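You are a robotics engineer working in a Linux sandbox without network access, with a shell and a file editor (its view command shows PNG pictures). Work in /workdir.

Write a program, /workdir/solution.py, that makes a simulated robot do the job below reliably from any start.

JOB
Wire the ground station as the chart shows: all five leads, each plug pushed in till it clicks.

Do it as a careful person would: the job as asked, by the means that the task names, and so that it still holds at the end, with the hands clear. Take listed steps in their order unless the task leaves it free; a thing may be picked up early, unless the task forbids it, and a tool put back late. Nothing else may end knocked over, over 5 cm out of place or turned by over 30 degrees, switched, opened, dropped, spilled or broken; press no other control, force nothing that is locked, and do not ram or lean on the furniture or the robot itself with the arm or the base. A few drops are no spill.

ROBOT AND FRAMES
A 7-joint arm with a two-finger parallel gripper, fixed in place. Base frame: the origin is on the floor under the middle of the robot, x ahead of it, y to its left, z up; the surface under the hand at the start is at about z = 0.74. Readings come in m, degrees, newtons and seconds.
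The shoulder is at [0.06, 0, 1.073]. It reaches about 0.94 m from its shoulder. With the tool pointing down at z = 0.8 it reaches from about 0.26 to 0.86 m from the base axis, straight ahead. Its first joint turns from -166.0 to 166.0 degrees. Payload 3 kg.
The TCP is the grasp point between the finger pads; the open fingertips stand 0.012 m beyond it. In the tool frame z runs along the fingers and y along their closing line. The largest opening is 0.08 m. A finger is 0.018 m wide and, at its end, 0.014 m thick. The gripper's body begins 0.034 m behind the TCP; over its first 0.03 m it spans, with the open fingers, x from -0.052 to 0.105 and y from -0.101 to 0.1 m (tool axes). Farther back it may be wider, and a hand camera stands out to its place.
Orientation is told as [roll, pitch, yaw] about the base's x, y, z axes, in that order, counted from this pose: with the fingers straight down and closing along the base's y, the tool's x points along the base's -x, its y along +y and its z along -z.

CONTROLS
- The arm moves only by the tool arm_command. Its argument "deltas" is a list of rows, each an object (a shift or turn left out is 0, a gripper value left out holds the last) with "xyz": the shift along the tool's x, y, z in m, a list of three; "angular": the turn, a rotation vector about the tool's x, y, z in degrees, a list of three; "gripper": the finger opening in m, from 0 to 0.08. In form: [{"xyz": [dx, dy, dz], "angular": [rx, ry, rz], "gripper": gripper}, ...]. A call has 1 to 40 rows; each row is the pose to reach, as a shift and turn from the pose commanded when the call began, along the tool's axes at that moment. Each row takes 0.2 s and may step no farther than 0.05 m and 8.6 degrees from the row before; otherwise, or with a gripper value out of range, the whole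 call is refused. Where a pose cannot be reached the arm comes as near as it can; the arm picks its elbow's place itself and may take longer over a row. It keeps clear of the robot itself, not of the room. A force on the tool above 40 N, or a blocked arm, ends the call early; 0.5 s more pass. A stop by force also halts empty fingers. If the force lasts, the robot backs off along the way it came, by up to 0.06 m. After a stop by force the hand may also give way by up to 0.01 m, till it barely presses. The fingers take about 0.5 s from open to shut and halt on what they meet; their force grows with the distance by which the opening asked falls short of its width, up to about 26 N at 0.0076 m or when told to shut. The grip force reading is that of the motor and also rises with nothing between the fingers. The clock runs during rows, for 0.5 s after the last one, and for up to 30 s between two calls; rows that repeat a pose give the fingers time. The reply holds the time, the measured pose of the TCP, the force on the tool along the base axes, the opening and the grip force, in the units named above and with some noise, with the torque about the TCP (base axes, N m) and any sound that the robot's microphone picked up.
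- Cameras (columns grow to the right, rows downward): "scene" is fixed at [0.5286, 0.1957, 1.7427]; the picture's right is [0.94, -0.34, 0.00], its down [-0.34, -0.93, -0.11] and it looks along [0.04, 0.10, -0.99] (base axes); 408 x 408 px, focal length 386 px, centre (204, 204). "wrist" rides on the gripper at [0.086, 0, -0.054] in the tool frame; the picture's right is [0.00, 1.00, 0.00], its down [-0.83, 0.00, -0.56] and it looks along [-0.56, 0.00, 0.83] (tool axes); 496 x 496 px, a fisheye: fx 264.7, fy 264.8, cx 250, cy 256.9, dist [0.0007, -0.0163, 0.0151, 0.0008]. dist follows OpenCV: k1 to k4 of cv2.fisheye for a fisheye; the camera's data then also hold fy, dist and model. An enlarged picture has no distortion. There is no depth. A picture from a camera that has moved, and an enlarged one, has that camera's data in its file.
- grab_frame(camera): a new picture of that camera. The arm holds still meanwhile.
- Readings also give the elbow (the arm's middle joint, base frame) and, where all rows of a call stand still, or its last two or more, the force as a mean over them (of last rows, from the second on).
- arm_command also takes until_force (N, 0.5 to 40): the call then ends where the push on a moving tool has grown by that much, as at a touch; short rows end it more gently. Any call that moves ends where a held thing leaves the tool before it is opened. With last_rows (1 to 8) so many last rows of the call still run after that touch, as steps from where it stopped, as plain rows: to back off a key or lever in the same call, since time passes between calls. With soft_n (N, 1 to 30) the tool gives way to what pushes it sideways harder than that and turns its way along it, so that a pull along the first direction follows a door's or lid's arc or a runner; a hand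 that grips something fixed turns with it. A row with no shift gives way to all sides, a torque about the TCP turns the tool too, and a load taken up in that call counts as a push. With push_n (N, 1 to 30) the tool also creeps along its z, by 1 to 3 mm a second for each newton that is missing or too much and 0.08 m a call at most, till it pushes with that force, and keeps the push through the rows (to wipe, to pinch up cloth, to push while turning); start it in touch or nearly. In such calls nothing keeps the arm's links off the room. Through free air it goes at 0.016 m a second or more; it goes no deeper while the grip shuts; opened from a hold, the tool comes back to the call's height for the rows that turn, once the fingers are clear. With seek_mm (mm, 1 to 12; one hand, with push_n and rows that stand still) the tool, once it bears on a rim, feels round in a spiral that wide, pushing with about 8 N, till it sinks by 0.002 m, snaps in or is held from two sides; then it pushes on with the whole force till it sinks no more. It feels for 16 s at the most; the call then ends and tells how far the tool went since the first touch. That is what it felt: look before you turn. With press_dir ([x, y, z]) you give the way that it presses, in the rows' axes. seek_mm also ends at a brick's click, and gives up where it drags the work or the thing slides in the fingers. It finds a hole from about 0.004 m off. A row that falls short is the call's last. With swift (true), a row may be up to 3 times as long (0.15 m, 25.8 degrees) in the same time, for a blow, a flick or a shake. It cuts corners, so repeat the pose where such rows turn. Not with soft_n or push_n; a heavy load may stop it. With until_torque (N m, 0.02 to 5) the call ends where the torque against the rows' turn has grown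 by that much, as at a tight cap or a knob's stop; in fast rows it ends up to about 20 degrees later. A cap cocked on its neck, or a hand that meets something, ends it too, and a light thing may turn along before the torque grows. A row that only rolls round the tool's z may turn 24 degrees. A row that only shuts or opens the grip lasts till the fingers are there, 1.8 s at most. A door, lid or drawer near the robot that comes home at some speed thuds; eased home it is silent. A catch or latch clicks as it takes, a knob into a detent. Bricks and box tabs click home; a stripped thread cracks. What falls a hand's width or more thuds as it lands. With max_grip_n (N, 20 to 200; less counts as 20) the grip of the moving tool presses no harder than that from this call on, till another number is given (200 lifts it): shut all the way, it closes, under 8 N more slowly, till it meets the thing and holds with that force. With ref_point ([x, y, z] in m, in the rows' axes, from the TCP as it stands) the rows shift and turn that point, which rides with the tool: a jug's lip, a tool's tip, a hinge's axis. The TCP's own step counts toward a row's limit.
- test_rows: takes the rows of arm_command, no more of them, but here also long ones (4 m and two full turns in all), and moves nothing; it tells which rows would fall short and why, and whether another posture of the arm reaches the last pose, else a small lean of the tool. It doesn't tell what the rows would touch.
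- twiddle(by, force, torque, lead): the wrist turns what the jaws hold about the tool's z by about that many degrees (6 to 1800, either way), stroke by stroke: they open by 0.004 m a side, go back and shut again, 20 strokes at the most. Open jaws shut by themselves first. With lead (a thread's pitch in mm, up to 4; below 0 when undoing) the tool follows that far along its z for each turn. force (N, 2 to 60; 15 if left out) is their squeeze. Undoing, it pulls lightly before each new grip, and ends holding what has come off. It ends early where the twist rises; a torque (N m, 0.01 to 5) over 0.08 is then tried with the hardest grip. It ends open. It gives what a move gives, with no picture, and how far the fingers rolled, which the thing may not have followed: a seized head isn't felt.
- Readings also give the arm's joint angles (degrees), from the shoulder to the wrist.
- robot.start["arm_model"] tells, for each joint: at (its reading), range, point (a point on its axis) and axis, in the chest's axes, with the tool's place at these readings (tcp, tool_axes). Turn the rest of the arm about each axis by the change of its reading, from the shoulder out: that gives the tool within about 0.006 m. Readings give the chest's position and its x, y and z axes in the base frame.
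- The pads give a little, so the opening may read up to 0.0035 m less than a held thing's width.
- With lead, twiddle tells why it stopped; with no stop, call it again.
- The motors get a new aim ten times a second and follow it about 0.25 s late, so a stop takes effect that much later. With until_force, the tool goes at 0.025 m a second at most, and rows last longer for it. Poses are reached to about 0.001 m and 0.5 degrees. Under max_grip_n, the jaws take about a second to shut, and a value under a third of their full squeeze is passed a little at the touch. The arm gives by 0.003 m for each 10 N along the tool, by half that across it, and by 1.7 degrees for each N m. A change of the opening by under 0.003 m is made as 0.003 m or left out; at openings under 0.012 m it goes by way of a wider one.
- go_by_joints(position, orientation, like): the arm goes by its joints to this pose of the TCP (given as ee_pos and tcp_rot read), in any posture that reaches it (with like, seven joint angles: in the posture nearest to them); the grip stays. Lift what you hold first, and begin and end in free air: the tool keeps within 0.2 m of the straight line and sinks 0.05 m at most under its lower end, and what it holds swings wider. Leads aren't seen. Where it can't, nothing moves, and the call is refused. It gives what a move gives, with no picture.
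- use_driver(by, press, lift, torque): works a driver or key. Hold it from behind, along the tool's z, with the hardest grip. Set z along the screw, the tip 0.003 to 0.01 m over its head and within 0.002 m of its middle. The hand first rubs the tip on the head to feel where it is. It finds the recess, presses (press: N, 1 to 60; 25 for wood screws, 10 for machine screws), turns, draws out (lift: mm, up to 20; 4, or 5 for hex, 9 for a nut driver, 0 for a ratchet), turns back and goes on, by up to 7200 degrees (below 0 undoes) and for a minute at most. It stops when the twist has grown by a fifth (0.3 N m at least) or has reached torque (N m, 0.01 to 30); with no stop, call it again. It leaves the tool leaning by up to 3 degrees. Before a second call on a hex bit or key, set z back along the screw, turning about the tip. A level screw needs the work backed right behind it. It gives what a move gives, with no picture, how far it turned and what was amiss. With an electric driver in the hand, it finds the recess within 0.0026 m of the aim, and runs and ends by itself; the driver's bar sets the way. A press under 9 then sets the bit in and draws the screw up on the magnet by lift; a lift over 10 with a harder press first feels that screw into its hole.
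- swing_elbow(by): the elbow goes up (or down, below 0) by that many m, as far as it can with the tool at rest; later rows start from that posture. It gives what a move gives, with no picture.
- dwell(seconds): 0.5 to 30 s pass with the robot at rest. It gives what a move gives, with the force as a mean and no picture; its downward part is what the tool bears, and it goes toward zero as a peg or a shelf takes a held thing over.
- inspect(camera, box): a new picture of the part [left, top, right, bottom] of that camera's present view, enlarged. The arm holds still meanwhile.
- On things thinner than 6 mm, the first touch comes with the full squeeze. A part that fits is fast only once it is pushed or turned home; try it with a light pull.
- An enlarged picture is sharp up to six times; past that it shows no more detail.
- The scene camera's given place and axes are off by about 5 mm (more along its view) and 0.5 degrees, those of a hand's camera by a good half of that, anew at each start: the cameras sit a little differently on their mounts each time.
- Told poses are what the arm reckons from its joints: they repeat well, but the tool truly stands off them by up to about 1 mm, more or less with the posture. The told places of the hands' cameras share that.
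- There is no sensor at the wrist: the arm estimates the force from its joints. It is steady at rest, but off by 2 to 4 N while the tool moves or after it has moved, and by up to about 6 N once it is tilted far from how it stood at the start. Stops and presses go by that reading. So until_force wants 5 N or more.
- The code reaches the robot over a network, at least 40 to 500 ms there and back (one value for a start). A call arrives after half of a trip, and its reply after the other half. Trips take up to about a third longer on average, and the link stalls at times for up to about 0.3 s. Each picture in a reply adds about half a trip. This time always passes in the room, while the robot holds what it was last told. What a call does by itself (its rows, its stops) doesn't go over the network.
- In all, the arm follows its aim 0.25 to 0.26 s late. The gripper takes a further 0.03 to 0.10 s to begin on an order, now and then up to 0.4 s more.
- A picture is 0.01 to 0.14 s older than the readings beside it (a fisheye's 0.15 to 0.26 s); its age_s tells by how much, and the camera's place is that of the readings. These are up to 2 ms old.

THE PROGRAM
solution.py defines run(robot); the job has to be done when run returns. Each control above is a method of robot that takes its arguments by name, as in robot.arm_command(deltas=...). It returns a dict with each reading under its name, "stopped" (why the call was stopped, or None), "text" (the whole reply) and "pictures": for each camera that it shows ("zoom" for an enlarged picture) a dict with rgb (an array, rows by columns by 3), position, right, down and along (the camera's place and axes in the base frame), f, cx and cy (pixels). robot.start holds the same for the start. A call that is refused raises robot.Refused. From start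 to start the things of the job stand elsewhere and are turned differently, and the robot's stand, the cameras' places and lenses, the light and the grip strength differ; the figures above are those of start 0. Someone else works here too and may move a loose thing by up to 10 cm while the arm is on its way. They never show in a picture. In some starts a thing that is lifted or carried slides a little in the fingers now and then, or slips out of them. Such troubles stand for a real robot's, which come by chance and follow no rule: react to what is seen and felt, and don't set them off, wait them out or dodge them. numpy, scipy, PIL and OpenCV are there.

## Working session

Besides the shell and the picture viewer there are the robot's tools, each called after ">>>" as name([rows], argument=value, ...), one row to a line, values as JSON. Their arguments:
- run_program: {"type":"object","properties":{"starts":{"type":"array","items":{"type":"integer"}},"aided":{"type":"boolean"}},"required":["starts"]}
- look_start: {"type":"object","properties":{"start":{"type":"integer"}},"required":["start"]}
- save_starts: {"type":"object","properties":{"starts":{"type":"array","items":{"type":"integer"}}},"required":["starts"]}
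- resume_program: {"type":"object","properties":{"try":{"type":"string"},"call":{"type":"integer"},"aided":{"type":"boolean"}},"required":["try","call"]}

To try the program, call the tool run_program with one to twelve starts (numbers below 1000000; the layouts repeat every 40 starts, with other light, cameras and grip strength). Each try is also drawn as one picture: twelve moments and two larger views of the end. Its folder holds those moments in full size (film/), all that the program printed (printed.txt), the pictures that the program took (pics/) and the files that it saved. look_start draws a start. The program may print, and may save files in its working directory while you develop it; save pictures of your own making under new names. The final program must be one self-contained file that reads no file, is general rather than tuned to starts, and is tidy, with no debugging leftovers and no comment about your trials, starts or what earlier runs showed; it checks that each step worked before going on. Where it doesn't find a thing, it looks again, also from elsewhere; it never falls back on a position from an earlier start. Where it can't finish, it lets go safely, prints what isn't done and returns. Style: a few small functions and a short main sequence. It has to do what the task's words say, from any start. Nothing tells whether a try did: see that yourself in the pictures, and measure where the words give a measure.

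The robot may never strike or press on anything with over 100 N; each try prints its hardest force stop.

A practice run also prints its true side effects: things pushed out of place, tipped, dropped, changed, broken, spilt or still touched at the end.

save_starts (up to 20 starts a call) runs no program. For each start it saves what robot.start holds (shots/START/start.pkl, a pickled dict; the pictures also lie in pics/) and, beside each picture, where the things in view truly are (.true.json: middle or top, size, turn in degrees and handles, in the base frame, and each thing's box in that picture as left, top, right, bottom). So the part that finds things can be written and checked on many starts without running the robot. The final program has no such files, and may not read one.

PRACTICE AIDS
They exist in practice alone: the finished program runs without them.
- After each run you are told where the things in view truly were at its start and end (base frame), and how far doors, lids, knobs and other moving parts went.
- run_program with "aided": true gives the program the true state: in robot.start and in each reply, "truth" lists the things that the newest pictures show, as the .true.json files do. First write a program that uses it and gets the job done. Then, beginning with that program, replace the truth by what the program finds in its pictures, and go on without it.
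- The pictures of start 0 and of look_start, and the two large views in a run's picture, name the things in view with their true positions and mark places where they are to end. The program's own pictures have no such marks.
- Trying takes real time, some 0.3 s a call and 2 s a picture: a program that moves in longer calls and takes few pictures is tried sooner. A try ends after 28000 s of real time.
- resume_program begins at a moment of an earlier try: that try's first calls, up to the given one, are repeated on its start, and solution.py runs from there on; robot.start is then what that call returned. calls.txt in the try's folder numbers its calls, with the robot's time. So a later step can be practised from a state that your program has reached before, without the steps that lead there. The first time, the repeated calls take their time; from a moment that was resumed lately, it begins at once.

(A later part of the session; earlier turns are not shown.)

```bash
cd /workdir && cat src/d_survey.py src/e_leads.py
```

```text
# A known point, on the station or (with the tool's pose) on the hand, and where a picture shows it.
Sighting = namedtuple('Sighting', 'point tool picture pixel')
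PAD_CORNER = np.array([9, 9.4, 9.7]) * MM


def mouth(socket):
    return np.array([socket.x, 0, SOCKET_Z])


def bezel_match(view, socket, reach, step):
    """How well the socket's white bezel fits at each shift within `reach` on the boxes' front."""
    width, height = socket.kind.bezel
    across, down = span(width / 2 + 2 * MM, step)[None], span(height / 2 + 2 * MM, step)[:, None]
    outside = (np.hypot(across, down) - width / 2 if socket.kind.round
               else np.maximum(abs(across) - width / 2, abs(down) - height / 2))
    bezel = ramp(outside, 0.3 * MM, -0.3 * MM) * ramp(outside, -3.6 * MM, -2.8 * MM)
    front = view.sample(grid(mouth(socket), X, span(across.max() + reach, step),
                             Z, span(down.max() + reach, step)))
    return cv2.matchTemplate(front.min(2), bezel.astype(np.float32), cv2.TM_CCOEFF_NORMED)


def peak(score, step):
    """Where a map of shifts along x and z peaks, between its cells."""
    row, column = np.clip(np.unravel_index(score.argmax(), score.shape), 1, len(score) - 2)
    fine = [0.5 * (a - c) / min(a - 2 * b + c, -1e-6)
            for a, b, c in (score[row, column - 1:column + 2], score[row - 1:row + 2, column])]
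    across, up = (np.array([column, row]) + np.clip(fine, -1, 1) - len(score) // 2) * step
    return across * X + up * Z


def sight_sockets(view, sockets, reach):
    """A sighting of each of the sockets whose bezel shows clearly."""
    shift = peak(sum(np.maximum(bezel_match(view, socket, reach, 0.5 * MM), 0) ** 2
                     for socket in sockets), 0.5 * MM)
    near = View(view.picture, np.linalg.inv(pose(-shift) @ view.camera
                                            @ np.linalg.inv(View(view.picture).camera)))
    scores = [(socket, bezel_match(near, socket, 4 * MM, 0.2 * MM)) for socket in sockets]
    return [Sighting(mouth(socket), None, view.picture,
                     near.project(mouth(socket) + peak(score, 0.2 * MM)))
            for socket, score in scores if score.max() > 0.78]


def sight_fingers(arm, gap):
    """Sightings of the corners at the fingertips where the dark pads meet the white fingers."""
    arm.move(arm.command, rest=3, grip=gap)
    tool, step, sightings = arm.told, 0.2 * MM, []
    picture = arm.look(apply(arm.measured, corners(PAD_CORNER * (1, 0, 1), (0, gap / 2 + 0.024, 0.012)))).picture
    view = View(picture, tool, arm.mount)
    across, down = np.meshgrid(span(6 * MM, step), span(6 * MM, step))
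    pattern = np.where((down > 0) | (across > 4.8 * MM), 0.5, across > 0).astype(np.float32)
    for side in (-1, 1):
        corner = (PAD_CORNER + arm.gap / 2 * Y) * (1, side, 1)
        seen = view.sample(grid(corner, side * Y, span(14 * MM, step), Z, span(14 * MM, step)))
        score = cv2.matchTemplate(seen.mean(2), pattern, cv2.TM_CCOEFF_NORMED)
        outward, _, deeper = peak(score, step)
        if score.max() > 0.7:
            sightings.append(Sighting(corner, tool, picture,
                                      view.project(corner + (0, side * outward, deeper))))
    return sightings


def adjust(arm, sightings):
    """Fits the station's frame, the camera's mount and the fingers' place; gives the misfit."""
    def unpack(x):
        shift, turn, camera_shift, camera_turn, fingers = x.reshape(5, 3)
        frame = pose(arm.frame[:3, 3] + shift * MM, euler('xyz', turn + (0, 0, yaw_of(arm.frame))))
        return frame, pose(camera_shift * MM, euler('xyz', camera_turn)), pose(fingers * MM)

    def misfit(x):
        frame, mount, tip = unpack(x)
        errors = []
        for point, tool, picture, pixel in sightings:
            view = View(picture, frame if tool is None else tool @ tip, mount)
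            scale = np.linalg.norm(point - view.eye) / picture['f'] / MM
            errors += list((view.project(point) - pixel) * scale * (1 if tool is None else 3))
        spread = np.array([30, 30, 30, 0.02, 0.1, 5, 4, 4, 4, 0.4, 0.4, 0.4, 1, 1, 1])
        return np.array([*errors, *(0.2 * x / spread), 0.2 * (frame[2, 3] - TABLE) / MM])

    fit = least_squares(misfit, np.zeros(15), loss='soft_l1', f_scale=0.4)
    arm.calibrate(*unpack(fit.x))
    return np.sqrt(np.mean(fit.fun[:2 * len(sightings)] ** 2)) * MM


def survey(arm):
    """Looks at the sockets from several sides, to fix their places and the camera's mount."""
    arm.move(hand((0.225, -0.12, 0.24)), rest=2, grip=0.08)
    whole = View(arm.robot.grab_frame(camera='wrist')['pictures']['wrist'])
    score, frame = find_boxes([whole], apply(arm.frame, (0.228, 0, 0)), 0.36, 0.004,
                              yaw_of(arm.frame) + np.arange(-12, 13))
    if score < 1.3:
        return False
    arm.calibrate(frame, np.eye(4), np.eye(4))
    arm.move(hand((0.225, -0.15, 0.09), 0, -15))
    fingers = sight_fingers(arm, 0.06) + sight_fingers(arm, 0.02)
    arm.move(arm.command, grip=0.08)
    sightings = []
    for x, heading, lean in [(0.225, 0, 25), (0.06, 0, 25), (0.06, 25, 0), (0.06, -25, 0),
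                             (0.19, 25, 0), (0.27, -25, 0), (0.39, 0, 25), (0.39, 25, 5),
                             (0.39, -25, 5)]:
        place = (x, 0, 0.09 + 0.001 * lean) - 0.055 * euler('z', heading) @ Y
        arm.move(arm.within_reach(hand(place, heading, lean)), rest=2)
        sockets = [socket for socket in SOCKETS if abs(socket.x - x) < 0.09]
        view = arm.look([corners(mouth(socket), (0.015, 0, 0.015)) for socket in sockets])
        sightings += sight_sockets(view, sockets, 0.008 if len(sightings) > 4 else 0.02)
        error = adjust(arm, sightings + fingers) if sightings else np.inf
    return len(sightings) >= 16 and len(fingers) >= 3 and error < 0.7 * MM


def find_station(arm):
    """Sets the arm's frame to the station's; looks again from higher up and round about."""
    robot, start = arm.robot, arm.measured
    views = [View(picture) for picture in robot.start['pictures'].values()]
    for swing in (0, -40, 40, None):
        score, frame = max((find_boxes(some, (0.2, 0), 0.95, 0.008, range(-180, 180, 4))
                            for some in (views, views[:1], views[1:])), key=lambda found: found[0])
        if score > 1.0:
            arm.calibrate(frame, np.eye(4), np.eye(4))
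            if survey(arm):
                return True
        if swing is not None:
            lookout = pose(0.08 * Z, euler('z', swing)) @ start
            arm.move(shifted(arm.command, 0.1 * Z), np.linalg.inv(arm.frame) @ lookout, rest=2)
            views = [View(robot.grab_frame(camera=name)['pictures'][name])
                     for name in ('scene', 'wrist')]
    return False



# ---------------------------------------------------------------- seeing the leads

COLOURS = ['yellow', 'red', 'white', 'blue', 'black']


def shades(rgb):
    """Each pixel's lightness, and its blue and its red against its green, on a log scale."""
    red, green, blue = np.moveaxis(np.log(cv2.GaussianBlur(rgb.astype(np.float32), (0, 0), 0.6) + 8), -1, 0)
    return np.dstack([red, blue - green, red - green])


def against_table(rgb):
    """The shades less those of the bare wood round about."""
    full = shades(rgb)
    small = full[::4, ::4]
    wood = (abs(small[..., 1] + 0.33) < 0.2) & (abs(small[..., 2] - 0.16) < 0.2) & (small[..., 0] > 4.5)
    table = middle = np.median(small[wood], 0) if wood.any() else np.float32([5.2, -0.3, 0.15])
    for _ in range(3):
        wood = (abs(small - table) < (0.45, 0.09, 0.07)).all(2)[..., None].astype(np.float32)
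        weight = cv2.GaussianBlur(wood, (0, 0), 7)[..., None]
        table = (cv2.GaussianBlur(small * wood, (0, 0), 7) + 0.01 * middle) / (weight + 0.01)
    return full - cv2.resize(table, full.shape[1::-1])


def lead_colours(rgb):
    """How much each pixel looks like each of the leads."""
    light, blue, red = np.moveaxis(against_table(rgb), -1, 0)
    cool = blue - red
    reddish, bluish = ramp(red, 0.15, 0.55), ramp(cool, 0.5, 0.7)
    return np.array([ramp(blue, -0.15, -0.52) * ramp(red, 0.35, 0.2) * ramp(light, -0.7, -0.5),
                     reddish,
                     ramp(cool, 0.1, 0.24) * ramp(light, -0.5, -0.3) * (1 - bluish),
                     bluish,
                     ramp(2.5 * cool - light, 0.5, 0.85) * ramp(light, -0.3, -0.5) * (1 - bluish) * ramp(cool, -0.2, -0.05)],
                    np.float32)


class LeadView(View):
    """A view that is sorted into the colours of the leads."""

    def __init__(self, view):
        self.__dict__.update(view.__dict__)
        self.colours = lead_colours(self.picture['rgb'])

    def likeness(self, points):
        """For each colour, how much of it is seen at a grid of points; NaN outside the picture."""
        pixels = np.clip(self.project(points), -1e4, 1e4).astype(np.float32)
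        return np.array([cv2.remap(layer, pixels, None, cv2.INTER_LINEAR, borderValue=np.nan)
                         for layer in self.colours])


def agreed(views, points):
    """The mean likeness over the views that show each point, and the least sign of any lead."""
    seen = np.array([view.likeness(points) for view in views])
    count = np.isfinite(seen[:, 0]).sum(0)
    least = np.nan_to_num(seen.sum(1), nan=9).min(0)
    return np.nansum(seen, 0) / np.maximum(count, 1), np.where(count > 1, least, 0)


def carve(views, flat, floor):
    """Points over a level grid that every view shows as part of a lead, and the colour of each."""
    points, colours = [], []
    for height in np.arange(2, 48, 3) * MM:
        layer = flat + height * Z
        mean, least = agreed(views, layer)
        solid = (least > 0.45) & (mean.max(0) > 0.55) & (layer[..., 1] < -0.004 - 0.55 * height)
        solid &= ~(floor & (mean.argmax(0) == COLOURS.index('black')))
        points.append(layer[solid])
        colours.append(ndimage.uniform_filter(mean * solid, (1, 3, 3)).argmax(0)[solid])
    return np.vstack(points), np.array(COLOURS)[np.concatenate(colours)]


# A plug's pose has its origin in the middle of its body, and its y axis out through its nose.
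Plug = namedtuple('Plug', 'colour kind pose score')


def propped(plug):
    """Whether its cable holds the plug up off the table."""
    return abs(pitch_of(plug.pose)) > 8 or plug.pose[2, 3] > 0.011


def plug_parts(kind):
    """Points whose hulls make up a plug's body and its strain relief."""
    turn = np.linspace(0, 2 * np.pi, 16, endpoint=False)
    circle = np.outer(np.cos(turn), X) + np.outer(np.sin(turn), Z)
    half, edge = np.array([kind.width, kind.body, kind.height]) / 2, 1.4 * MM
    if kind.round:
        body = [circle * (half[0] - less) + side * (half[1] - edge + less) * Y
                for side in (-1, 1) for less in (0, edge)]
    else:
        body = [corners((0, 0, 0), half - 0.6 * edge * (1 - axis)) for axis in (X, Y, Z)]
    relief = [circle * 3.5 * MM - half[1] * Y, circle * 2.7 * MM - (half[1] + RELIEF) * Y]
    return np.vstack(body), np.vstack(relief)


def silhouette(view, parts, place):
    mask = np.zeros(view.colours.shape[1:], np.uint8)
    for part in parts:
        pixels = np.clip(view.project(apply(place, part)), -1e3, 2e3)
        cv2.fillConvexPoly(mask, cv2.convexHull(np.int32(pixels * 16)), 255, cv2.LINE_8, 4)
    return mask


def taken_in(evidence, mask):
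    return cv2.mean(evidence, mask)[0] * cv2.countNonZero(mask)


def showing(views, plug):
    return [view for view in views if np.isfinite(view.likeness(plug.pose[None, None, :3, 3])).all()]


def climb(score, steps):
    """Climbs from zero to a peak of the score, by ever smaller steps."""
    x = np.zeros(steps.shape[1])
    best = score(x)
    for size in (2, 1, 0.5, 0.25):
        for _ in range(8):
            trials = x + size * np.vstack([steps, -steps])
            scores = [score(trial) for trial in trials]
            if max(scores) <= best:
                break
            x, best = trials[np.argmax(scores)], max(scores)
    return x


def refine_plug(views, plug):
    """Fits a loose plug's place, height, heading and pitch to the views that show it."""
    views, parts = showing(views, plug), plug_parts(plug.kind)
    evidence = []
    for view in views:
        own = view.colours[COLOURS.index(plug.colour)]
        table = np.clip(1 - 0.7 * view.colours.sum(0) - 0.3 * own, 0, 1)
        evidence.append((own - table) / max(cv2.countNonZero(silhouette(view, parts, plug.pose)), 1))

    def place(x):
        return plug.pose @ pose(x[:3] * MM, euler('ZX', x[3], x[4]))

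    def score(x):
        trial = place(x)
        return sum(taken_in(signs, silhouette(view, parts, trial)) for view, signs in zip(views, evidence))

    sight = np.mean([view.eye for view in views], 0) - plug.pose[:3, 3]
    sight = sight @ plug.pose[:3, :3] / sight[2]
    steps = [(1, 0, 0, 0, 0), (0, 1, 0, 0, 0), (*sight, 0, 0), (0, 0, 0, 3, 0), (0, 0, 0, 0, 4), (*-sight, 0, 4)]
    return plug._replace(pose=place(climb(score, np.array(steps))))


def best_outline(views, plug, parts, moves):
    """Of the given moves of a plug, the one that lays its parts' outline on its colour's edges."""
    views, edges = showing(views, plug), []
    for view in views:
        own = view.colours[COLOURS.index(plug.colour)]
        blur = MM * view.picture['f'] / np.linalg.norm(plug.pose[:3, 3] - view.eye)
        edges.append(own - cv2.GaussianBlur(own, (0, 0), blur))
    return max(moves, key=lambda move: sum(taken_in(signs, silhouette(view, parts, plug.pose @ move))
                                           for view, signs in zip(views, edges)))


def seated(socket):
    return Plug(socket.colour, socket.kind, pose(mouth(socket) - socket.kind.body / 2 * Y), 1)


def stands_out(views, points, socket):
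    """How far out or askew the plug at a socket seems; infinite if none is there."""
    tail = points - mouth(socket) + (socket.kind.body + 6 * MM) * Y
    if np.sum((abs(tail) < (0.007, 0.009, 0.007)).all(1)) < 25:
        return np.inf
    aside, _, up = tail[(abs(tail) < (0.014, 0.009, 0.012)).all(1)].mean(0)
    plug, parts, front = seated(socket), plug_parts(socket.kind), socket.kind.body / 2 * Y
    drawn = best_outline(views, plug, parts, [pose(-out * Y) for out in np.arange(0, 6, 0.25) * MM])
    swung = best_outline(views, plug, parts, [pose(front, euler('z', turn)) @ pose(-front) for turn in range(-12, 13)])
    return max(-drawn[1, 3], 0.45 * MM * abs(yaw_of(swung)), 0.7 * abs(aside), 0.7 * abs(up - 2 * MM) - 1.5 * MM)


def plug_stencil(kind):
    """Points on and about a lying plug, with weights for showing its colour there."""
    wide, long = kind.width / 2, kind.body / 2
    along = np.linspace(-0.85, 0.85, 7) * long
    groups = [(1.0, [(x * (wide - 1.5 * MM), y) for x in (-1, 0, 1) for y in along]),
              (0.3, [(0, -long - y * MM) for y in (2, 5, 8, 11, 14)]),
              (-0.5, [(x * (wide + 2.5 * MM), y) for x in (-1, 1) for y in along]),
              (-0.4, [(x * wide, long + y * MM) for x in (-0.8, 0.8) for y in (3, 6)]
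               + [(0, long + kind.nose + y * MM) for y in (3, 6, 9)]),
              (-0.2, [(x * max(wide - MM, 5.5 * MM), -long - y * MM) for x in (-1, 1) for y in (4, 8)])]
    return (np.array([point for _, points in groups for point in points]),
            np.array([weight / len(points) for weight, points in groups for _ in points]))


def find_plugs(views, flat, floor, cables, sockets):
    """Plugs for the given sockets that lie at a level grid of millimetres, the likeliest first."""
    mean = agreed(views, flat)[0] * (flat[..., 1] < -0.008)
    mean[COLOURS.index('black'), floor] = 0
    headings, found = np.arange(-180, 180, 5), []
    for colour, kind in dict.fromkeys((socket.colour, socket.kind) for socket in sockets):
        own = mean[COLOURS.index(colour)]
        likeness = np.pad(own + 0.4 * np.clip(mean.sum(0) - own, 0, 1), 40)
        cells = np.argwhere((cv2.blur(own, (7, 7)) > 0.5) & (cv2.blur(own, (41, 41)) < 0.6))
        points, weights = plug_stencil(kind)
        offsets = np.rint([points @ euler('z', heading)[:2, :2].T / MM for heading in headings]).astype(int) + 40
        scores = np.array([likeness[cells[:, :1] + offset[:, 1], cells[:, 1:] + offset[:, 0]] @ weights
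                           for offset in offsets])
        while scores.size and scores.max() > 0.6:
            turn, cell = np.unravel_index(scores.argmax(), scores.shape)
            place = pose(flat[tuple(cells[cell])], euler('z', headings[turn]))
            found.append(facing(cables[colour], Plug(colour, kind, place, scores.max())))
            scores[:, np.linalg.norm(cells - cells[cell], axis=1) < 4] = 0
    plugs = []
    for plug in sorted(found, key=lambda plug: -plug.score):
        wanted = sum(fits(plug, socket) for socket in sockets) > sum(fits(plug, other) for other in plugs)
        if wanted and not any(overlap(other, plug) for other in plugs):
            plug = refine_plug(views, plug)
            if not any(overlap(other, plug) for other in plugs):
                plugs.append(plug)
    return plugs


def fits(plug, other):
    return (plug.colour, plug.kind) == (other.colour, other.kind)


def overlap(plug, other):
    """Whether the two are sightings of one plug."""
    across, along, _ = apply(np.linalg.inv(plug.pose), other.pose[:3, 3])
    return (plug.colour == other.colour and abs(across) < plug.kind.width / 2 + 3 * MM
            and abs(along) < plug.kind.body / 2 + 8 * MM)


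def follow_cable(points, plug):
    """Poses along the plug's cable, a centimetre apart, as far as it can be followed."""
    place = apply(plug.pose, -(plug.kind.body / 2 + RELIEF - 3 * MM) * Y)
    heading, poses = yaw_of(plug.pose), []
    for _ in range(14):
        near = points[np.linalg.norm((points - place)[:, :2], axis=1) < 0.02]
        support = {}
        for turn in range(-24, 25, 4):
            across, along, _ = ((near - place) @ euler('z', heading + turn)).T
            ahead = (abs(across) < 2.5 * MM) & (along < -4 * MM) & (along > -0.017)
            weight = len(np.unique((near[ahead, :2] / MM).round(), axis=0)) * (1 - abs(turn) / 100)
            support[weight] = heading + turn, near[ahead, 2]
        if max(support) < 3:
            break
        heading, heights = support[max(support)]
        place = place - 0.01 * euler('z', heading) @ Y
        place[2] = CABLE / 2 if heights.min() < 3 * MM else np.median(heights)
        poses.append(pose(place, euler('z', heading)))
    return poses


def facing(points, plug):
    """The plug with its tail where its cable leaves; it scores less if a cable leaves at both ends."""
    turned = plug._replace(pose=plug.pose @ pose(-4 * MM * Y, euler('z', 180)))
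    behind, ahead = (len(follow_cable(points, each)) for each in (plug, turned))
    plug = turned if ahead > behind + 2 else plug
    return plug._replace(score=plug.score - 0.08 * np.clip(min(behind, ahead) - 1, 0, 3))


# The leads as points with colours, the loose plugs, and how far out each socket's plug stands.
Scene = namedtuple('Scene', 'points colours plugs outs')


def scan(arm, shift):
    """Looks over the table in a zigzag, which `shift` moves back and aside."""
    stops = [(-0.01 + 0.105 * count, *((-0.12, -5) if count % 2 else (-0.06, -15))) for count in range(6)]
    views = []
    for x, y, lean in stops if arm.command[0, 3] < 0.25 else stops[::-1]:
        arm.move(arm.within_reach(hand((x + shift / 2, y - shift, 0.18), 0, lean)), rest=1, step=0.045, grip=0.06)
        middle, half = np.clip(1.15 * x - 0.02, 0.06, 0.52), 0.15 + abs(shift)
        views.append(LeadView(arm.look([(middle - half, -0.12, 0), (middle + half, -0.12, 0),
                                        (middle, -0.1 - half, 0), (middle, 0, 0.03)])))
    return views


def make_out(views, bare):
    """What the views show of the leads; `bare` is a socket that was felt to be empty, or None."""
    field = grid(np.array([0.3, -0.15, 0]), X, span(0.38, MM), Y, span(0.15, MM))
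    no_wood = (agreed(views, field)[0].sum(0) > 0.5) & (field[..., 1] < -0.012)
    floor = ndimage.maximum_filter(ndimage.minimum_filter(no_wood, 33), 75)
    points, colours = carve(views, field[::2, ::2], floor[::2, ::2])
    cables = {colour: points[colours == colour] for colour in COLOURS}
    outs = {socket: np.inf if socket == bare else stands_out(views, cables[socket.colour], socket)
            for socket in SOCKETS}
    empty = [socket for socket in SOCKETS if outs[socket] == np.inf]
    return Scene(points, colours, find_plugs(views, field + 5 * MM * Z, floor, cables, empty), outs)


def lost_ends(scene):
    """Stand-ins for the plugs that are not seen, where their cables lie farthest out of the way."""
    ends = []
    for socket in SOCKETS:
        low = scene.points[(scene.colours == socket.colour) & (scene.points[:, 2] < 0.012)]
        if (scene.outs[socket] == np.inf and len(low) > 50
                and not any(fits(plug, socket) for plug in scene.plugs + ends)):
            end = low[np.linalg.norm(low - np.clip(low, (0.05, -0.22, 0), (0.5, -0.1, 1)), axis=1).argmax()]
            plugs = [Plug(socket.colour, socket.kind, pose(end, euler('z', heading)) @ pose(-0.01 * Y), 0)
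                     for heading in range(0, 360, 20)]
            ends.append(max(plugs, key=lambda plug: len(follow_cable(low, plug))))
    return ends
```

```bash
cd /workdir && cat src/f_plan.py src/g_act.py
```

```text
# ---------------------------------------------------------------- choosing a grasp

# The fingers come down at `entry` and go on to `tool`; they take the plug itself or its cable.
Grasp = namedtuple('Grasp', 'cost plug tool entry opening by_cable')
FINGER_HALF, FINGER_THICK, FINGERTIP = 9 * MM, 14 * MM, 12 * MM
RIM = np.array([corner for along in np.linspace(-1, 1, 25)
                for corner in ((along, 1, 0), (along, -1, 0), (1, along, 0), (-1, along, 0))])
PALM = MM * np.vstack([RIM * (21, 102, 0) + (0, 0, -34), RIM * (12, 17, 0) + (-41, 0, -46),
                       RIM * (17, 14, 0) + (92, 0, -51)])
# Ways in: how far from the grasp the fingers come down, and whether they slide from there over the lead.
SLIDES = ([(side * far * Y, False) for side in (-1, 1) for far in (0.014, 0.026)]
          + [(far * euler('z', angle) @ Y, True) for angle in range(0, 360, 45) for far in (0.016, 0.03)])


def walls(scene):
    """What the hand must keep off: the left, right, front and top of each fixed thing."""
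    plugs = [(socket.x - socket.kind.width / 2 - 2 * MM, socket.x + socket.kind.width / 2 + 2 * MM,
              -socket.kind.body - RELIEF - 3 * MM, SOCKET_Z + socket.kind.height / 2 + MM)
             for socket in SOCKETS if scene.outs[socket] < np.inf]
    return np.array([(-0.028, 0.484, -3 * MM, BOX_TOP + 1.5 * MM), (-0.1, 1, 0.049, 1), (0.73, 1, -0.08, 1)]
                    + plugs)


def has_room(arm, fixed, tool, opening):
    """Whether the arm reaches that pose with its hand clear of the fixed things."""
    fingers = [RIM * (FINGER_HALF, opening / 2 + FINGER_THICK + flare, 0) + (FINGERTIP - 3.5 * flare) * Z
               for flare in (0, 5 * MM, 11 * MM)]
    x, y, z = apply(tool, np.vstack([PALM, *fingers])).T[..., None]
    left, right, front, top = fixed.T
    return (-125 < heading_of(tool) < 195 and arm.overreach(tool)[0] < 0
            and not np.any((x > left) & (x < right) & (y > front) & (z < top)))


def low_hand(place, heading, lean):
    """The hand with the lowest corner of its fingertips just over the place."""
    tilt = np.radians(lean)
    return hand(place + (FINGERTIP * np.cos(tilt) + FINGER_HALF * np.sin(tilt) + 0.8 * MM) * Z, heading, lean)


def lean_of(tool):
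    return np.degrees(np.arcsin(-tool[2, 0]))


def crowding(points, place, heading, opening, margin=1.5 * MM):
    """For each point, how surely it lies under or between fingers that come down at the place."""
    across, along, _ = ((points - place) @ euler('z', heading)).T
    inside = np.minimum(FINGER_HALF - abs(along), opening / 2 + FINGER_THICK - abs(across))
    return ramp(inside, -margin, margin)


def way_in(points, place, top, heading, opening):
    """The cost and the start of the best way in: straight down, or pushing aside what hangs over."""
    there = crowding(points, place, heading, opening) * (points[:, 2] > place[2] + MM)
    ways = [(0.4 * there.sum(), np.zeros(3))]
    for offset, over in SLIDES if ways[0][0] > 1.5 else []:
        offset = euler('z', heading) @ offset + max((top + 2.5 * MM if over else 5 * MM) - place[2], 0) * Z
        low = points[:, 2] < place[2] + offset[2] + MM
        blocked = there[low].sum() + crowding(points[~low], place + offset, heading, opening).sum()
        ways.append((1 + 50 * np.linalg.norm(offset) + 0.4 * blocked, offset))
    return sorted(ways, key=lambda way: way[0])


def strangers(scene, plug, strip, half_width, within=0.07):
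    """The points round about a strip of the plug's lead, less those of the strip itself."""
    across, along, _ = apply(np.linalg.inv(strip), scene.points).T
    own = (abs(across) < half_width + 3 * MM) & (scene.colours == plug.colour)
    nose = apply(np.linalg.inv(plug.pose), scene.points) - (0, plug.kind.body / 2 + 3 * MM, 0)
    metal = (abs(nose) < (plug.kind.nose_width / 2 + 3 * MM, plug.kind.nose, 8 * MM)).all(1)
    return scene.points[(np.hypot(across, along) < within) & ~own & ~metal]


def grasps(arm, scene, plug, socket):
    """Ways to take the plug, and ways to pinch its cable so as to draw it clear."""
    fixed, width = walls(scene), plug.kind.width
    spots = []
    points = strangers(scene, plug, plug.pose, width / 2)
    for along, rise, skew in itertools.product((-3, 0, -7), (0, 4.3), (0, -10, 10, -20, 20, -32, 32)):
        place = apply(plug.pose, along * MM * Y) * (1, 1, 0) + rise * MM * Z
        cost = abs(along + 2) / 4 + (skew / 16) ** 2 + 0.7 * rise + 20 * max(0.9 - plug.score, 0)
        spots.append((cost, points, place, max(plug.pose[2, 3], 5 * MM) + plug.kind.height / 2, yaw_of(plug.pose),
                      skew, width, False))
    for count, spot in enumerate(follow_cable(scene.points[scene.colours == plug.colour], plug)[1:11]):
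        points, place = strangers(scene, plug, spot, CABLE / 2), spot[:3, 3] * (1, 1, 0)
        place[2] = max(spot[2, 3] - 7 * MM, -0.3 * MM)
        spots += [(6 + 0.4 * count + abs(skew) / 20, points, place, spot[2, 3] + CABLE, yaw_of(spot),
                   skew, CABLE + 3 * MM, True) for skew in (0, -20, 20, -40, 40)]
    for cost, points, place, top, heading, skew, width, by_cable in spots:
        slant = np.radians(abs(skew))
        opening = width / np.cos(slant) + 2 * FINGER_HALF * np.tan(slant) + 6 * MM
        for lean in (0, 3, 6, 10, 13):
            tool = low_hand(place, heading + skew, lean)
            at_socket = hand(mouth(socket) + (0, -0.008, 0.007), 0, lean)
            if has_room(arm, fixed, tool, opening) and (by_cable or arm.overreach(at_socket)[0] < 0):
                ways = way_in(points, place, top, heading + skew, opening)
                extra, offset = next(way for way in ways if has_room(arm, fixed, shifted(tool, way[1]), opening))
                yield Grasp(cost + extra + (lean / 8) ** 2, plug, tool, shifted(tool, offset), opening, by_cable)
                break


def pairings(scene):
    """Each loose plug with its socket, such that a lead with like ends does not cross itself."""
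    for socket in SOCKETS:
        sockets = [other for other in SOCKETS if fits(socket, other) and scene.outs[other] == np.inf]
        plugs = [plug for plug in scene.plugs if fits(plug, socket)]
        if plugs and socket in sockets:
            rightward = sum(plug.pose[:3, 0] for plug in plugs) + 0.5 * X
            plugs.sort(key=lambda plug: apply(plug.pose, -0.07 * Y) @ rightward)
            yield plugs[min(sockets.index(socket), len(plugs) - 1)], socket


def drawback(scene, plug, socket):
    """How much harder this plug, if it goes in next, makes the rest of the job."""
    other = next(other for other in SOCKETS if other.colour == socket.colour and other != socket)
    part = np.linspace(0, 1, 60)
    arch = np.c_[socket.x + (other.x - socket.x) * part ** 2 * (3 - 2 * part), -0.03 - 0.57 * part * (1 - part)]
    covered = sum(ramp(np.linalg.norm(arch - loose.pose[:2, 3], axis=1).min(), 0.035, 0.015)
                  for loose in scene.plugs if loose.colour != plug.colour)
    if scene.outs[other] < np.inf:
        return 2 * covered - 8
    return 2 * covered + 15 * (other == SOCKETS[0]) + 5 * (other == SOCKETS[-1])


def choose(arm, scene, tried):
    """The best grasp and its socket; grasps like those already tried count as worse."""
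    options = []
    for plug, socket in pairings(scene):
        cost = drawback(scene, plug, socket)
        for grasp in grasps(arm, scene, plug, socket):
            again = sum(2 * ramp(np.linalg.norm((old.tool - grasp.tool)[:3, 3]), 0.012, 0.003)
                        + 2 * (old.by_cable == grasp.by_cable and overlap(old.plug, plug))
                        for old in tried if old.plug.colour == plug.colour)
            options.append((cost + grasp.cost + again, grasp, socket))
    return min(options, key=lambda option: option[0], default=(0, None, None))[1:]


def pushed_along(points, start, move):
    """For each point, how far shut fingers would push it on a straight move."""
    far = np.linalg.norm(move[:2])
    ahead, aside = ((points - start)[:, :2] @ [[move[0], -move[1]], [move[1], move[0]]] / far).T
    return (far + 0.012 - ahead) * ((ahead > 0) & (abs(aside) < 0.018))


def parking(arm, scene, plug, tool, tries, dragged):
    """A pose for the tool that brings the plug to a place where it is easy to take.

    The more tries it has taken, the farther the plug is brought. The farther back the cable is
    held, the more the plug follows only a pull along it.
    """
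    fixed, least = walls(scene), 0.015 + 0.011 * (tries % 6)
    grip = np.linalg.inv(pose(plug.pose[:3, 3], euler('z', yaw_of(plug.pose)))) @ tool
    points = strangers(scene, plug, plug.pose, 0.012, 0.2)
    back = (tool - plug.pose)[:3, 3] * (1, 1, 0)
    trailing = ramp(np.linalg.norm(back), 0.025, 0.08)
    heading = yaw_of(plug.pose)
    heading -= np.clip(heading - np.clip(heading, -15, 15), -45, 45) * (1 - trailing)
    opening, options = plug.kind.width + 0.012, []
    for x, y in itertools.product(np.arange(0.01, 0.58, 0.01), np.arange(-0.2, -0.055, 0.01)):
        move = np.array([x, y, 0]) - plug.pose[:3, 3] * (1, 1, 0)
        far = np.linalg.norm(move)
        if least < far < (least + 0.065 if dragged else 0.16):
            target = pose((x, y, plug.kind.height / 2), euler('z', heading)) @ grip
            if all(has_room(arm, fixed, each, opening) for each in (target, low_hand((x, y, 0), heading, 3))):
                cost = 30 * far + 0.1 * min(crowding(points, (x, y, 0), heading, opening, 0.012).sum(), 80)
                if dragged:
                    pushed = pushed_along(points, tool[:3, 3], (target - tool)[:3, 3])
                    cost += 0.3 * ramp(pushed, 0.012, 0.045).sum()
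                    cost += 200 * trailing * (far - move @ back / np.linalg.norm(back))
                options.append((cost, target))
    return min(options, key=lambda option: option[0], default=(0, shifted(tool, -0.03 * Y)))[1]


# ---------------------------------------------------------------- handling the plugs

CARRY_Z, ROUNDS = 0.066, 45
# Where to feel for a socket's mouth, in millimetres across and up from the first guess.
PROBES = [(0, 0), (0, 1.5), (0, -1.5), (1.3, 0), (-1.3, 0), (0, 3), (0, -3)]


def at_height(tool, height):
    return shifted(tool, (height - tool[2, 3]) * Z)


def let_go(arm, width):
    """Opens the fingers and takes the hand up."""
    arm.move(arm.command, rest=1, grip=min(width + 0.012, 0.08))
    arm.move(at_height(arm.command, 0.09), step=0.015)


def reach_for(arm, grasp):
    """Brings the open fingers round the plug or its cable; tells whether they got there."""
    above = at_height(grasp.entry, max(grasp.entry[2, 3] + 0.018, 0.056))
    if not arm.move(at_height(grasp.entry, 0.1), above, rest=1, step=0.04, grip=grasp.opening):
        return False
    arm.trim(above, 0.5 * MM)
    lag = arm.command[:3, 3] - above[:3, 3]
    for target in (grasp.entry, at_height(grasp.tool, grasp.entry[2, 3]), grasp.tool):
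        if not any(arm.move(shifted(target, lag), step=0.003, until_force=9) for _ in range(2)):
            break
    return np.linalg.norm((arm.measured - grasp.tool)[:3, 3]) < 5.5 * MM


def shut_on(arm, width):
    """Shuts the fingers; tells whether they hold something that wide."""
    any(arm.move(arm.command, grip=0) for _ in range(2))
    return -2.5 * MM < arm.gap - width < 0.5 * MM


def flatten(arm, plug):
    """Holds a propped plug lightly and presses it flat on the table."""
    low = arm.command
    arm.move(at_height(low, max(plug.pose[2, 3] + FINGERTIP - 4 * MM, low[2, 3])))
    arm.move(arm.command, grip=plug.kind.width - 1.5 * MM)
    arm.move(at_height(low, FINGERTIP - 5 * MM), step=0.002, until_force=16)
    report(flat=arm.measured[2, 3] / MM, gap=(arm.gap - plug.kind.width) / MM, f=arm.reading['wrist_force'][2])
    arm.move(at_height(arm.command, arm.measured[2, 3]))


def take(arm, grasp):
    """Takes hold of a loose plug or its cable; tells whether that worked."""
    if not reach_for(arm, grasp):
        return False
    if propped(grasp.plug) and not grasp.by_cable:
        flatten(arm, grasp.plug)
    return shut_on(arm, CABLE if grasp.by_cable else grasp.plug.kind.width)


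def lying_in_hand(arm, plug):
    """The plug as the shut fingers have lined it up: level, and on the table or on a cable."""
    tool, resting = arm.measured, plug.kind.height / 2
    turn = euler('z', heading_of(tool))
    along = (plug.pose - tool)[:3, 3] @ turn[:, 1]
    height = plug.pose[2, 3] if plug.pose[2, 3] > resting + 3 * MM and not propped(plug) else resting
    return plug._replace(pose=at_height(pose(tool[:3, 3] + along * turn[:, 1], turn), height))


def back_out(arm, scene, plug, entry):
    """Draws the held plug back from under any cable that its nose would take along."""
    across, along, height = apply(np.linalg.inv(plug.pose), scene.points).T
    tip = plug.kind.body / 2 + plug.kind.nose
    behind = np.where(scene.colours == plug.colour, 0.01, (entry - plug.pose)[:3, 3] @ plug.pose[:3, 1])
    over = ((abs(across) < plug.kind.width / 2 + 3 * MM) & (along < tip + 4 * MM) & (along > behind)
            & (height > np.where(np.isin(scene.colours, (plug.colour, 'white', 'black')), 15 * MM, 4 * MM)))
    if over.sum() >= 15:
        far = tip + 8 * MM - np.percentile(along[over], 10)
        report(back=far / MM)
        raised = shifted(arm.command, 3 * MM * Z)
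        arm.move(raised, shifted(raised, -far * plug.pose[:3, 1] * (1, 1, 0)), step=0.004, until_force=7)


def look_at_held(arm, plug):
    return LeadView(arm.look(apply(plug.pose, corners((0, 0, -0.004), (0.02, 0.028, 0.012)))))


def held_alone(arm, plug):
    """Whether a picture shows the plug between the fingers, with no other lead across its front."""
    view = look_at_held(arm, plug)
    front = silhouette(view, [plug_parts(plug.kind)[0] * (1, 0.7, 1) + 6 * MM * Y], plug.pose)
    shares = {colour: cv2.mean(layer, front)[0] for colour, layer in zip(COLOURS, view.colours)}
    own = shares.pop(plug.colour)
    shares.pop('black', None)
    report(own=own, other=max(shares.values()))
    return own > 0.3 and max(shares.values()) < 0.1


def has_slipped(arm, plug):
    """Whether the plug has left the fingers, or a picture shows its tail sunk out of them."""
    kind, step = plug.kind, 0.5 * MM
    flanks = grid(np.array([0, -kind.body, -kind.height]) / 2, X, np.array([-0.37, 0.37]) * kind.width,
                  -Z, np.arange(20) * step)
    own = look_at_held(arm, plug).likeness(apply(plug.pose, flanks))[COLOURS.index(plug.colour)]
    report(sag=np.nansum(own.min(1)) * step / MM)
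    return arm.gap < kind.width - 3 * MM or np.nansum(own.min(1)) * step > 4.5 * MM


def press(arm, home):
    """Pushes firmly towards the tool's pose `home` and past it, then eases off."""
    arm.move(shifted(home, 7 * MM * Y), step=1.2 * MM, until_force=23)
    report(pushed=(arm.measured - home)[1, 3] / MM)
    arm.move(shifted(arm.command, (arm.measured - arm.command)[1, 3] * Y))


def push_once(arm, kind, home):
    """Pushes the held plug at its socket; `home` is the tool's pose with the plug in."""
    before = shifted(home, -(kind.nose + 4 * MM) * Y)
    arm.move(before, step=0.01, rest=1)
    arm.trim(before)
    lag = arm.command[:3, 3] - before[:3, 3]
    arm.move(shifted(arm.command, 2 * MM * Y))
    first = len(arm.heard)
    if kind.round:
        arm.move(shifted(home, lag - (kind.nose - 5 * MM) * Y), step=0.8 * MM, until_force=11)
        report(depth=(arm.measured - home)[1, 3] / MM)
    if not kind.round or (arm.measured - home)[1, 3] > 1.3 * MM - kind.nose:
        press(arm, shifted(home, lag))
    return arm.heard[first:][-1:] == ['snap']


def push_in(arm, socket, home):
    """Tries the tool's pose `home`, then places round about it, till the plug clicks or slips."""
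    plug, nose = seated(socket), socket.kind.nose
    for across, up in PROBES:
        arm.move(shifted(home, (0, -nose - 0.026, 0.012)), step=0.012, rest=1)
        if has_slipped(arm, plug._replace(pose=arm.measured @ np.linalg.inv(home) @ plug.pose)):
            break
        if push_once(arm, socket.kind, shifted(home, MM * (across * X + up * Z))):
            return True
        arm.move(shifted(arm.command, (home - arm.command)[1, 3] * Y - (nose + 0.008) * Y), step=0.01)
    return False


def lay_down(arm, target, width):
    """Sets what is held down at the tool's pose `target`."""
    arm.move(at_height(arm.command, CARRY_Z), at_height(target, CARRY_Z), shifted(target, 0.015 * Z), step=0.015)
    arm.move(shifted(target, MM * Z), step=0.003, until_force=9)
    let_go(arm, width)


def draw_clear(arm, scene, plug, start, tries):
    """Draws a plug, which the tool took at `start`, along the table to a place with more room."""
    target = parking(arm, scene, plug, start, tries, True)
    low = low_hand(target[:3, 3] * (1, 1, 0), heading_of(target), lean_of(target))
    arm.move(at_height(arm.command, start[2, 3] + 0.004), shifted(low, 0.004 * Z), step=0.004, until_force=7)
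    let_go(arm, arm.gap)


def plug_in(arm, scene, grasp, socket, tries):
    """Takes a loose plug to its socket; tells whether it clicked home."""
    if not take(arm, grasp):
        let_go(arm, grasp.opening - 0.012)
        return False
    start = arm.measured
    if grasp.by_cable:
        draw_clear(arm, scene, grasp.plug, start, tries)
        return False
    plug = lying_in_hand(arm, grasp.plug)
    held = np.linalg.inv(start) @ plug.pose
    back_out(arm, scene, plug, grasp.entry)
    if not held_alone(arm, plug._replace(pose=arm.measured @ held)):
        draw_clear(arm, scene, plug, start, tries)
        return False
    home = seated(socket).pose @ np.linalg.inv(held)
    if (arm.move(at_height(arm.command, CARRY_Z), at_height(shifted(home, -0.08 * Y), CARRY_Z), step=0.018)
            and push_in(arm, socket, home)):
        let_go(arm, socket.kind.width)
        return True
    if arm.gap > 2 * MM:
        lay_down(arm, parking(arm, scene, plug, start, tries, False), socket.kind.width)
    else:
        let_go(arm, socket.kind.width)
    return False


def push_again(arm, socket, anew):
    """Takes the plug that is in the socket and presses it home; `anew`, it draws it out first."""
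    lean = next((lean for lean in (0, 3, 6, 10) if arm.overreach(hand(mouth(socket), 0, lean))[0] < 0), 13)
    home = hand(seated(socket).pose[:3, 3] + (0, -3 * MM, 4 * MM), 0, lean)
    tool = shifted(home, -2 * MM * Y)
    taken = (reach_for(arm, Grasp(0, seated(socket), tool, tool, socket.kind.width + 0.014, False))
             and shut_on(arm, socket.kind.width))
    if taken and not anew:
        press(arm, shifted(arm.command, 2 * MM * Y))
    elif taken:
        arm.move(shifted(arm.command, -(socket.kind.nose + 6 * MM) * Y), step=0.005)
        if not push_in(arm, socket, home):
            lay_down(arm, low_hand((socket.x, -0.11, 0), 0, lean), socket.kind.width)
            return False
    let_go(arm, socket.kind.width)
    return taken


def still_home(scene, clicked, renewed, heard):
    """Of the sockets whose plugs have clicked, those that have kept them.

    Every snap is one more plug at home and every pop one fewer; the pictures tell which it was.
    """
    kept = [socket for socket in clicked if scene.outs[socket] < np.inf]
    kept.sort(key=lambda socket: scene.outs[socket] - 6 * MM * renewed.count(socket))
    return kept[:max(heard.count('snap') - heard.count('pop'), 0)]


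def wire(arm):
    """Plugs in one end after another, looking the table over each time; gives the sockets done."""
    clicked, tried, renewed, pressed, bare, blind = [], [], [], [], None, 0
    for turn in range(ROUNDS + 1):
        scene = make_out(scan(arm, (0, 0.012, -0.012)[turn % 3] + 0.02 * blind), bare)
        clicked, bare = still_home(scene, clicked, renewed, arm.heard), None
        eased = [socket for socket in clicked if scene.outs[socket] > (1.9 + 2 * pressed.count(socket)) * MM]
        hanging = [socket for socket in SOCKETS if scene.outs[socket] < np.inf and socket not in clicked]
        if (len(clicked) == len(SOCKETS) and not eased) or blind == 4 or turn == ROUNDS:
            return clicked
        if len(clicked) == len(SOCKETS):
            pressed += eased
            for socket in eased:
                push_again(arm, socket, False)
        elif hanging:
            renewed.append(min(hanging, key=renewed.count))
            if push_again(arm, renewed[-1], True):
                clicked.append(renewed[-1])
            else:
                bare = renewed[-1]
        else:
            plugs = scene.plugs + (lost_ends(scene) if blind % 2 else [])
            grasp, socket = choose(arm, scene._replace(plugs=plugs), tried)
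            blind = 0 if grasp else blind + 1
            if grasp and plug_in(arm, scene, grasp, socket, sum(fits(old.plug, socket) for old in tried)):
                clicked.append(socket)
            elif grasp:
                tried.append(grasp)


def run(robot):
    arm = Arm(robot)
    if not find_station(arm):
        print('Not done: the ground station was not found, and no lead is plugged in.')
        return
    clicked = wire(arm)
    for socket in SOCKETS:
        if socket not in clicked:
            print(f'Not done: the {socket.colour} lead is not plugged into {socket.name}.')
    print(f'{len(clicked)} of {len(SOCKETS)} plugs have clicked home.')
```

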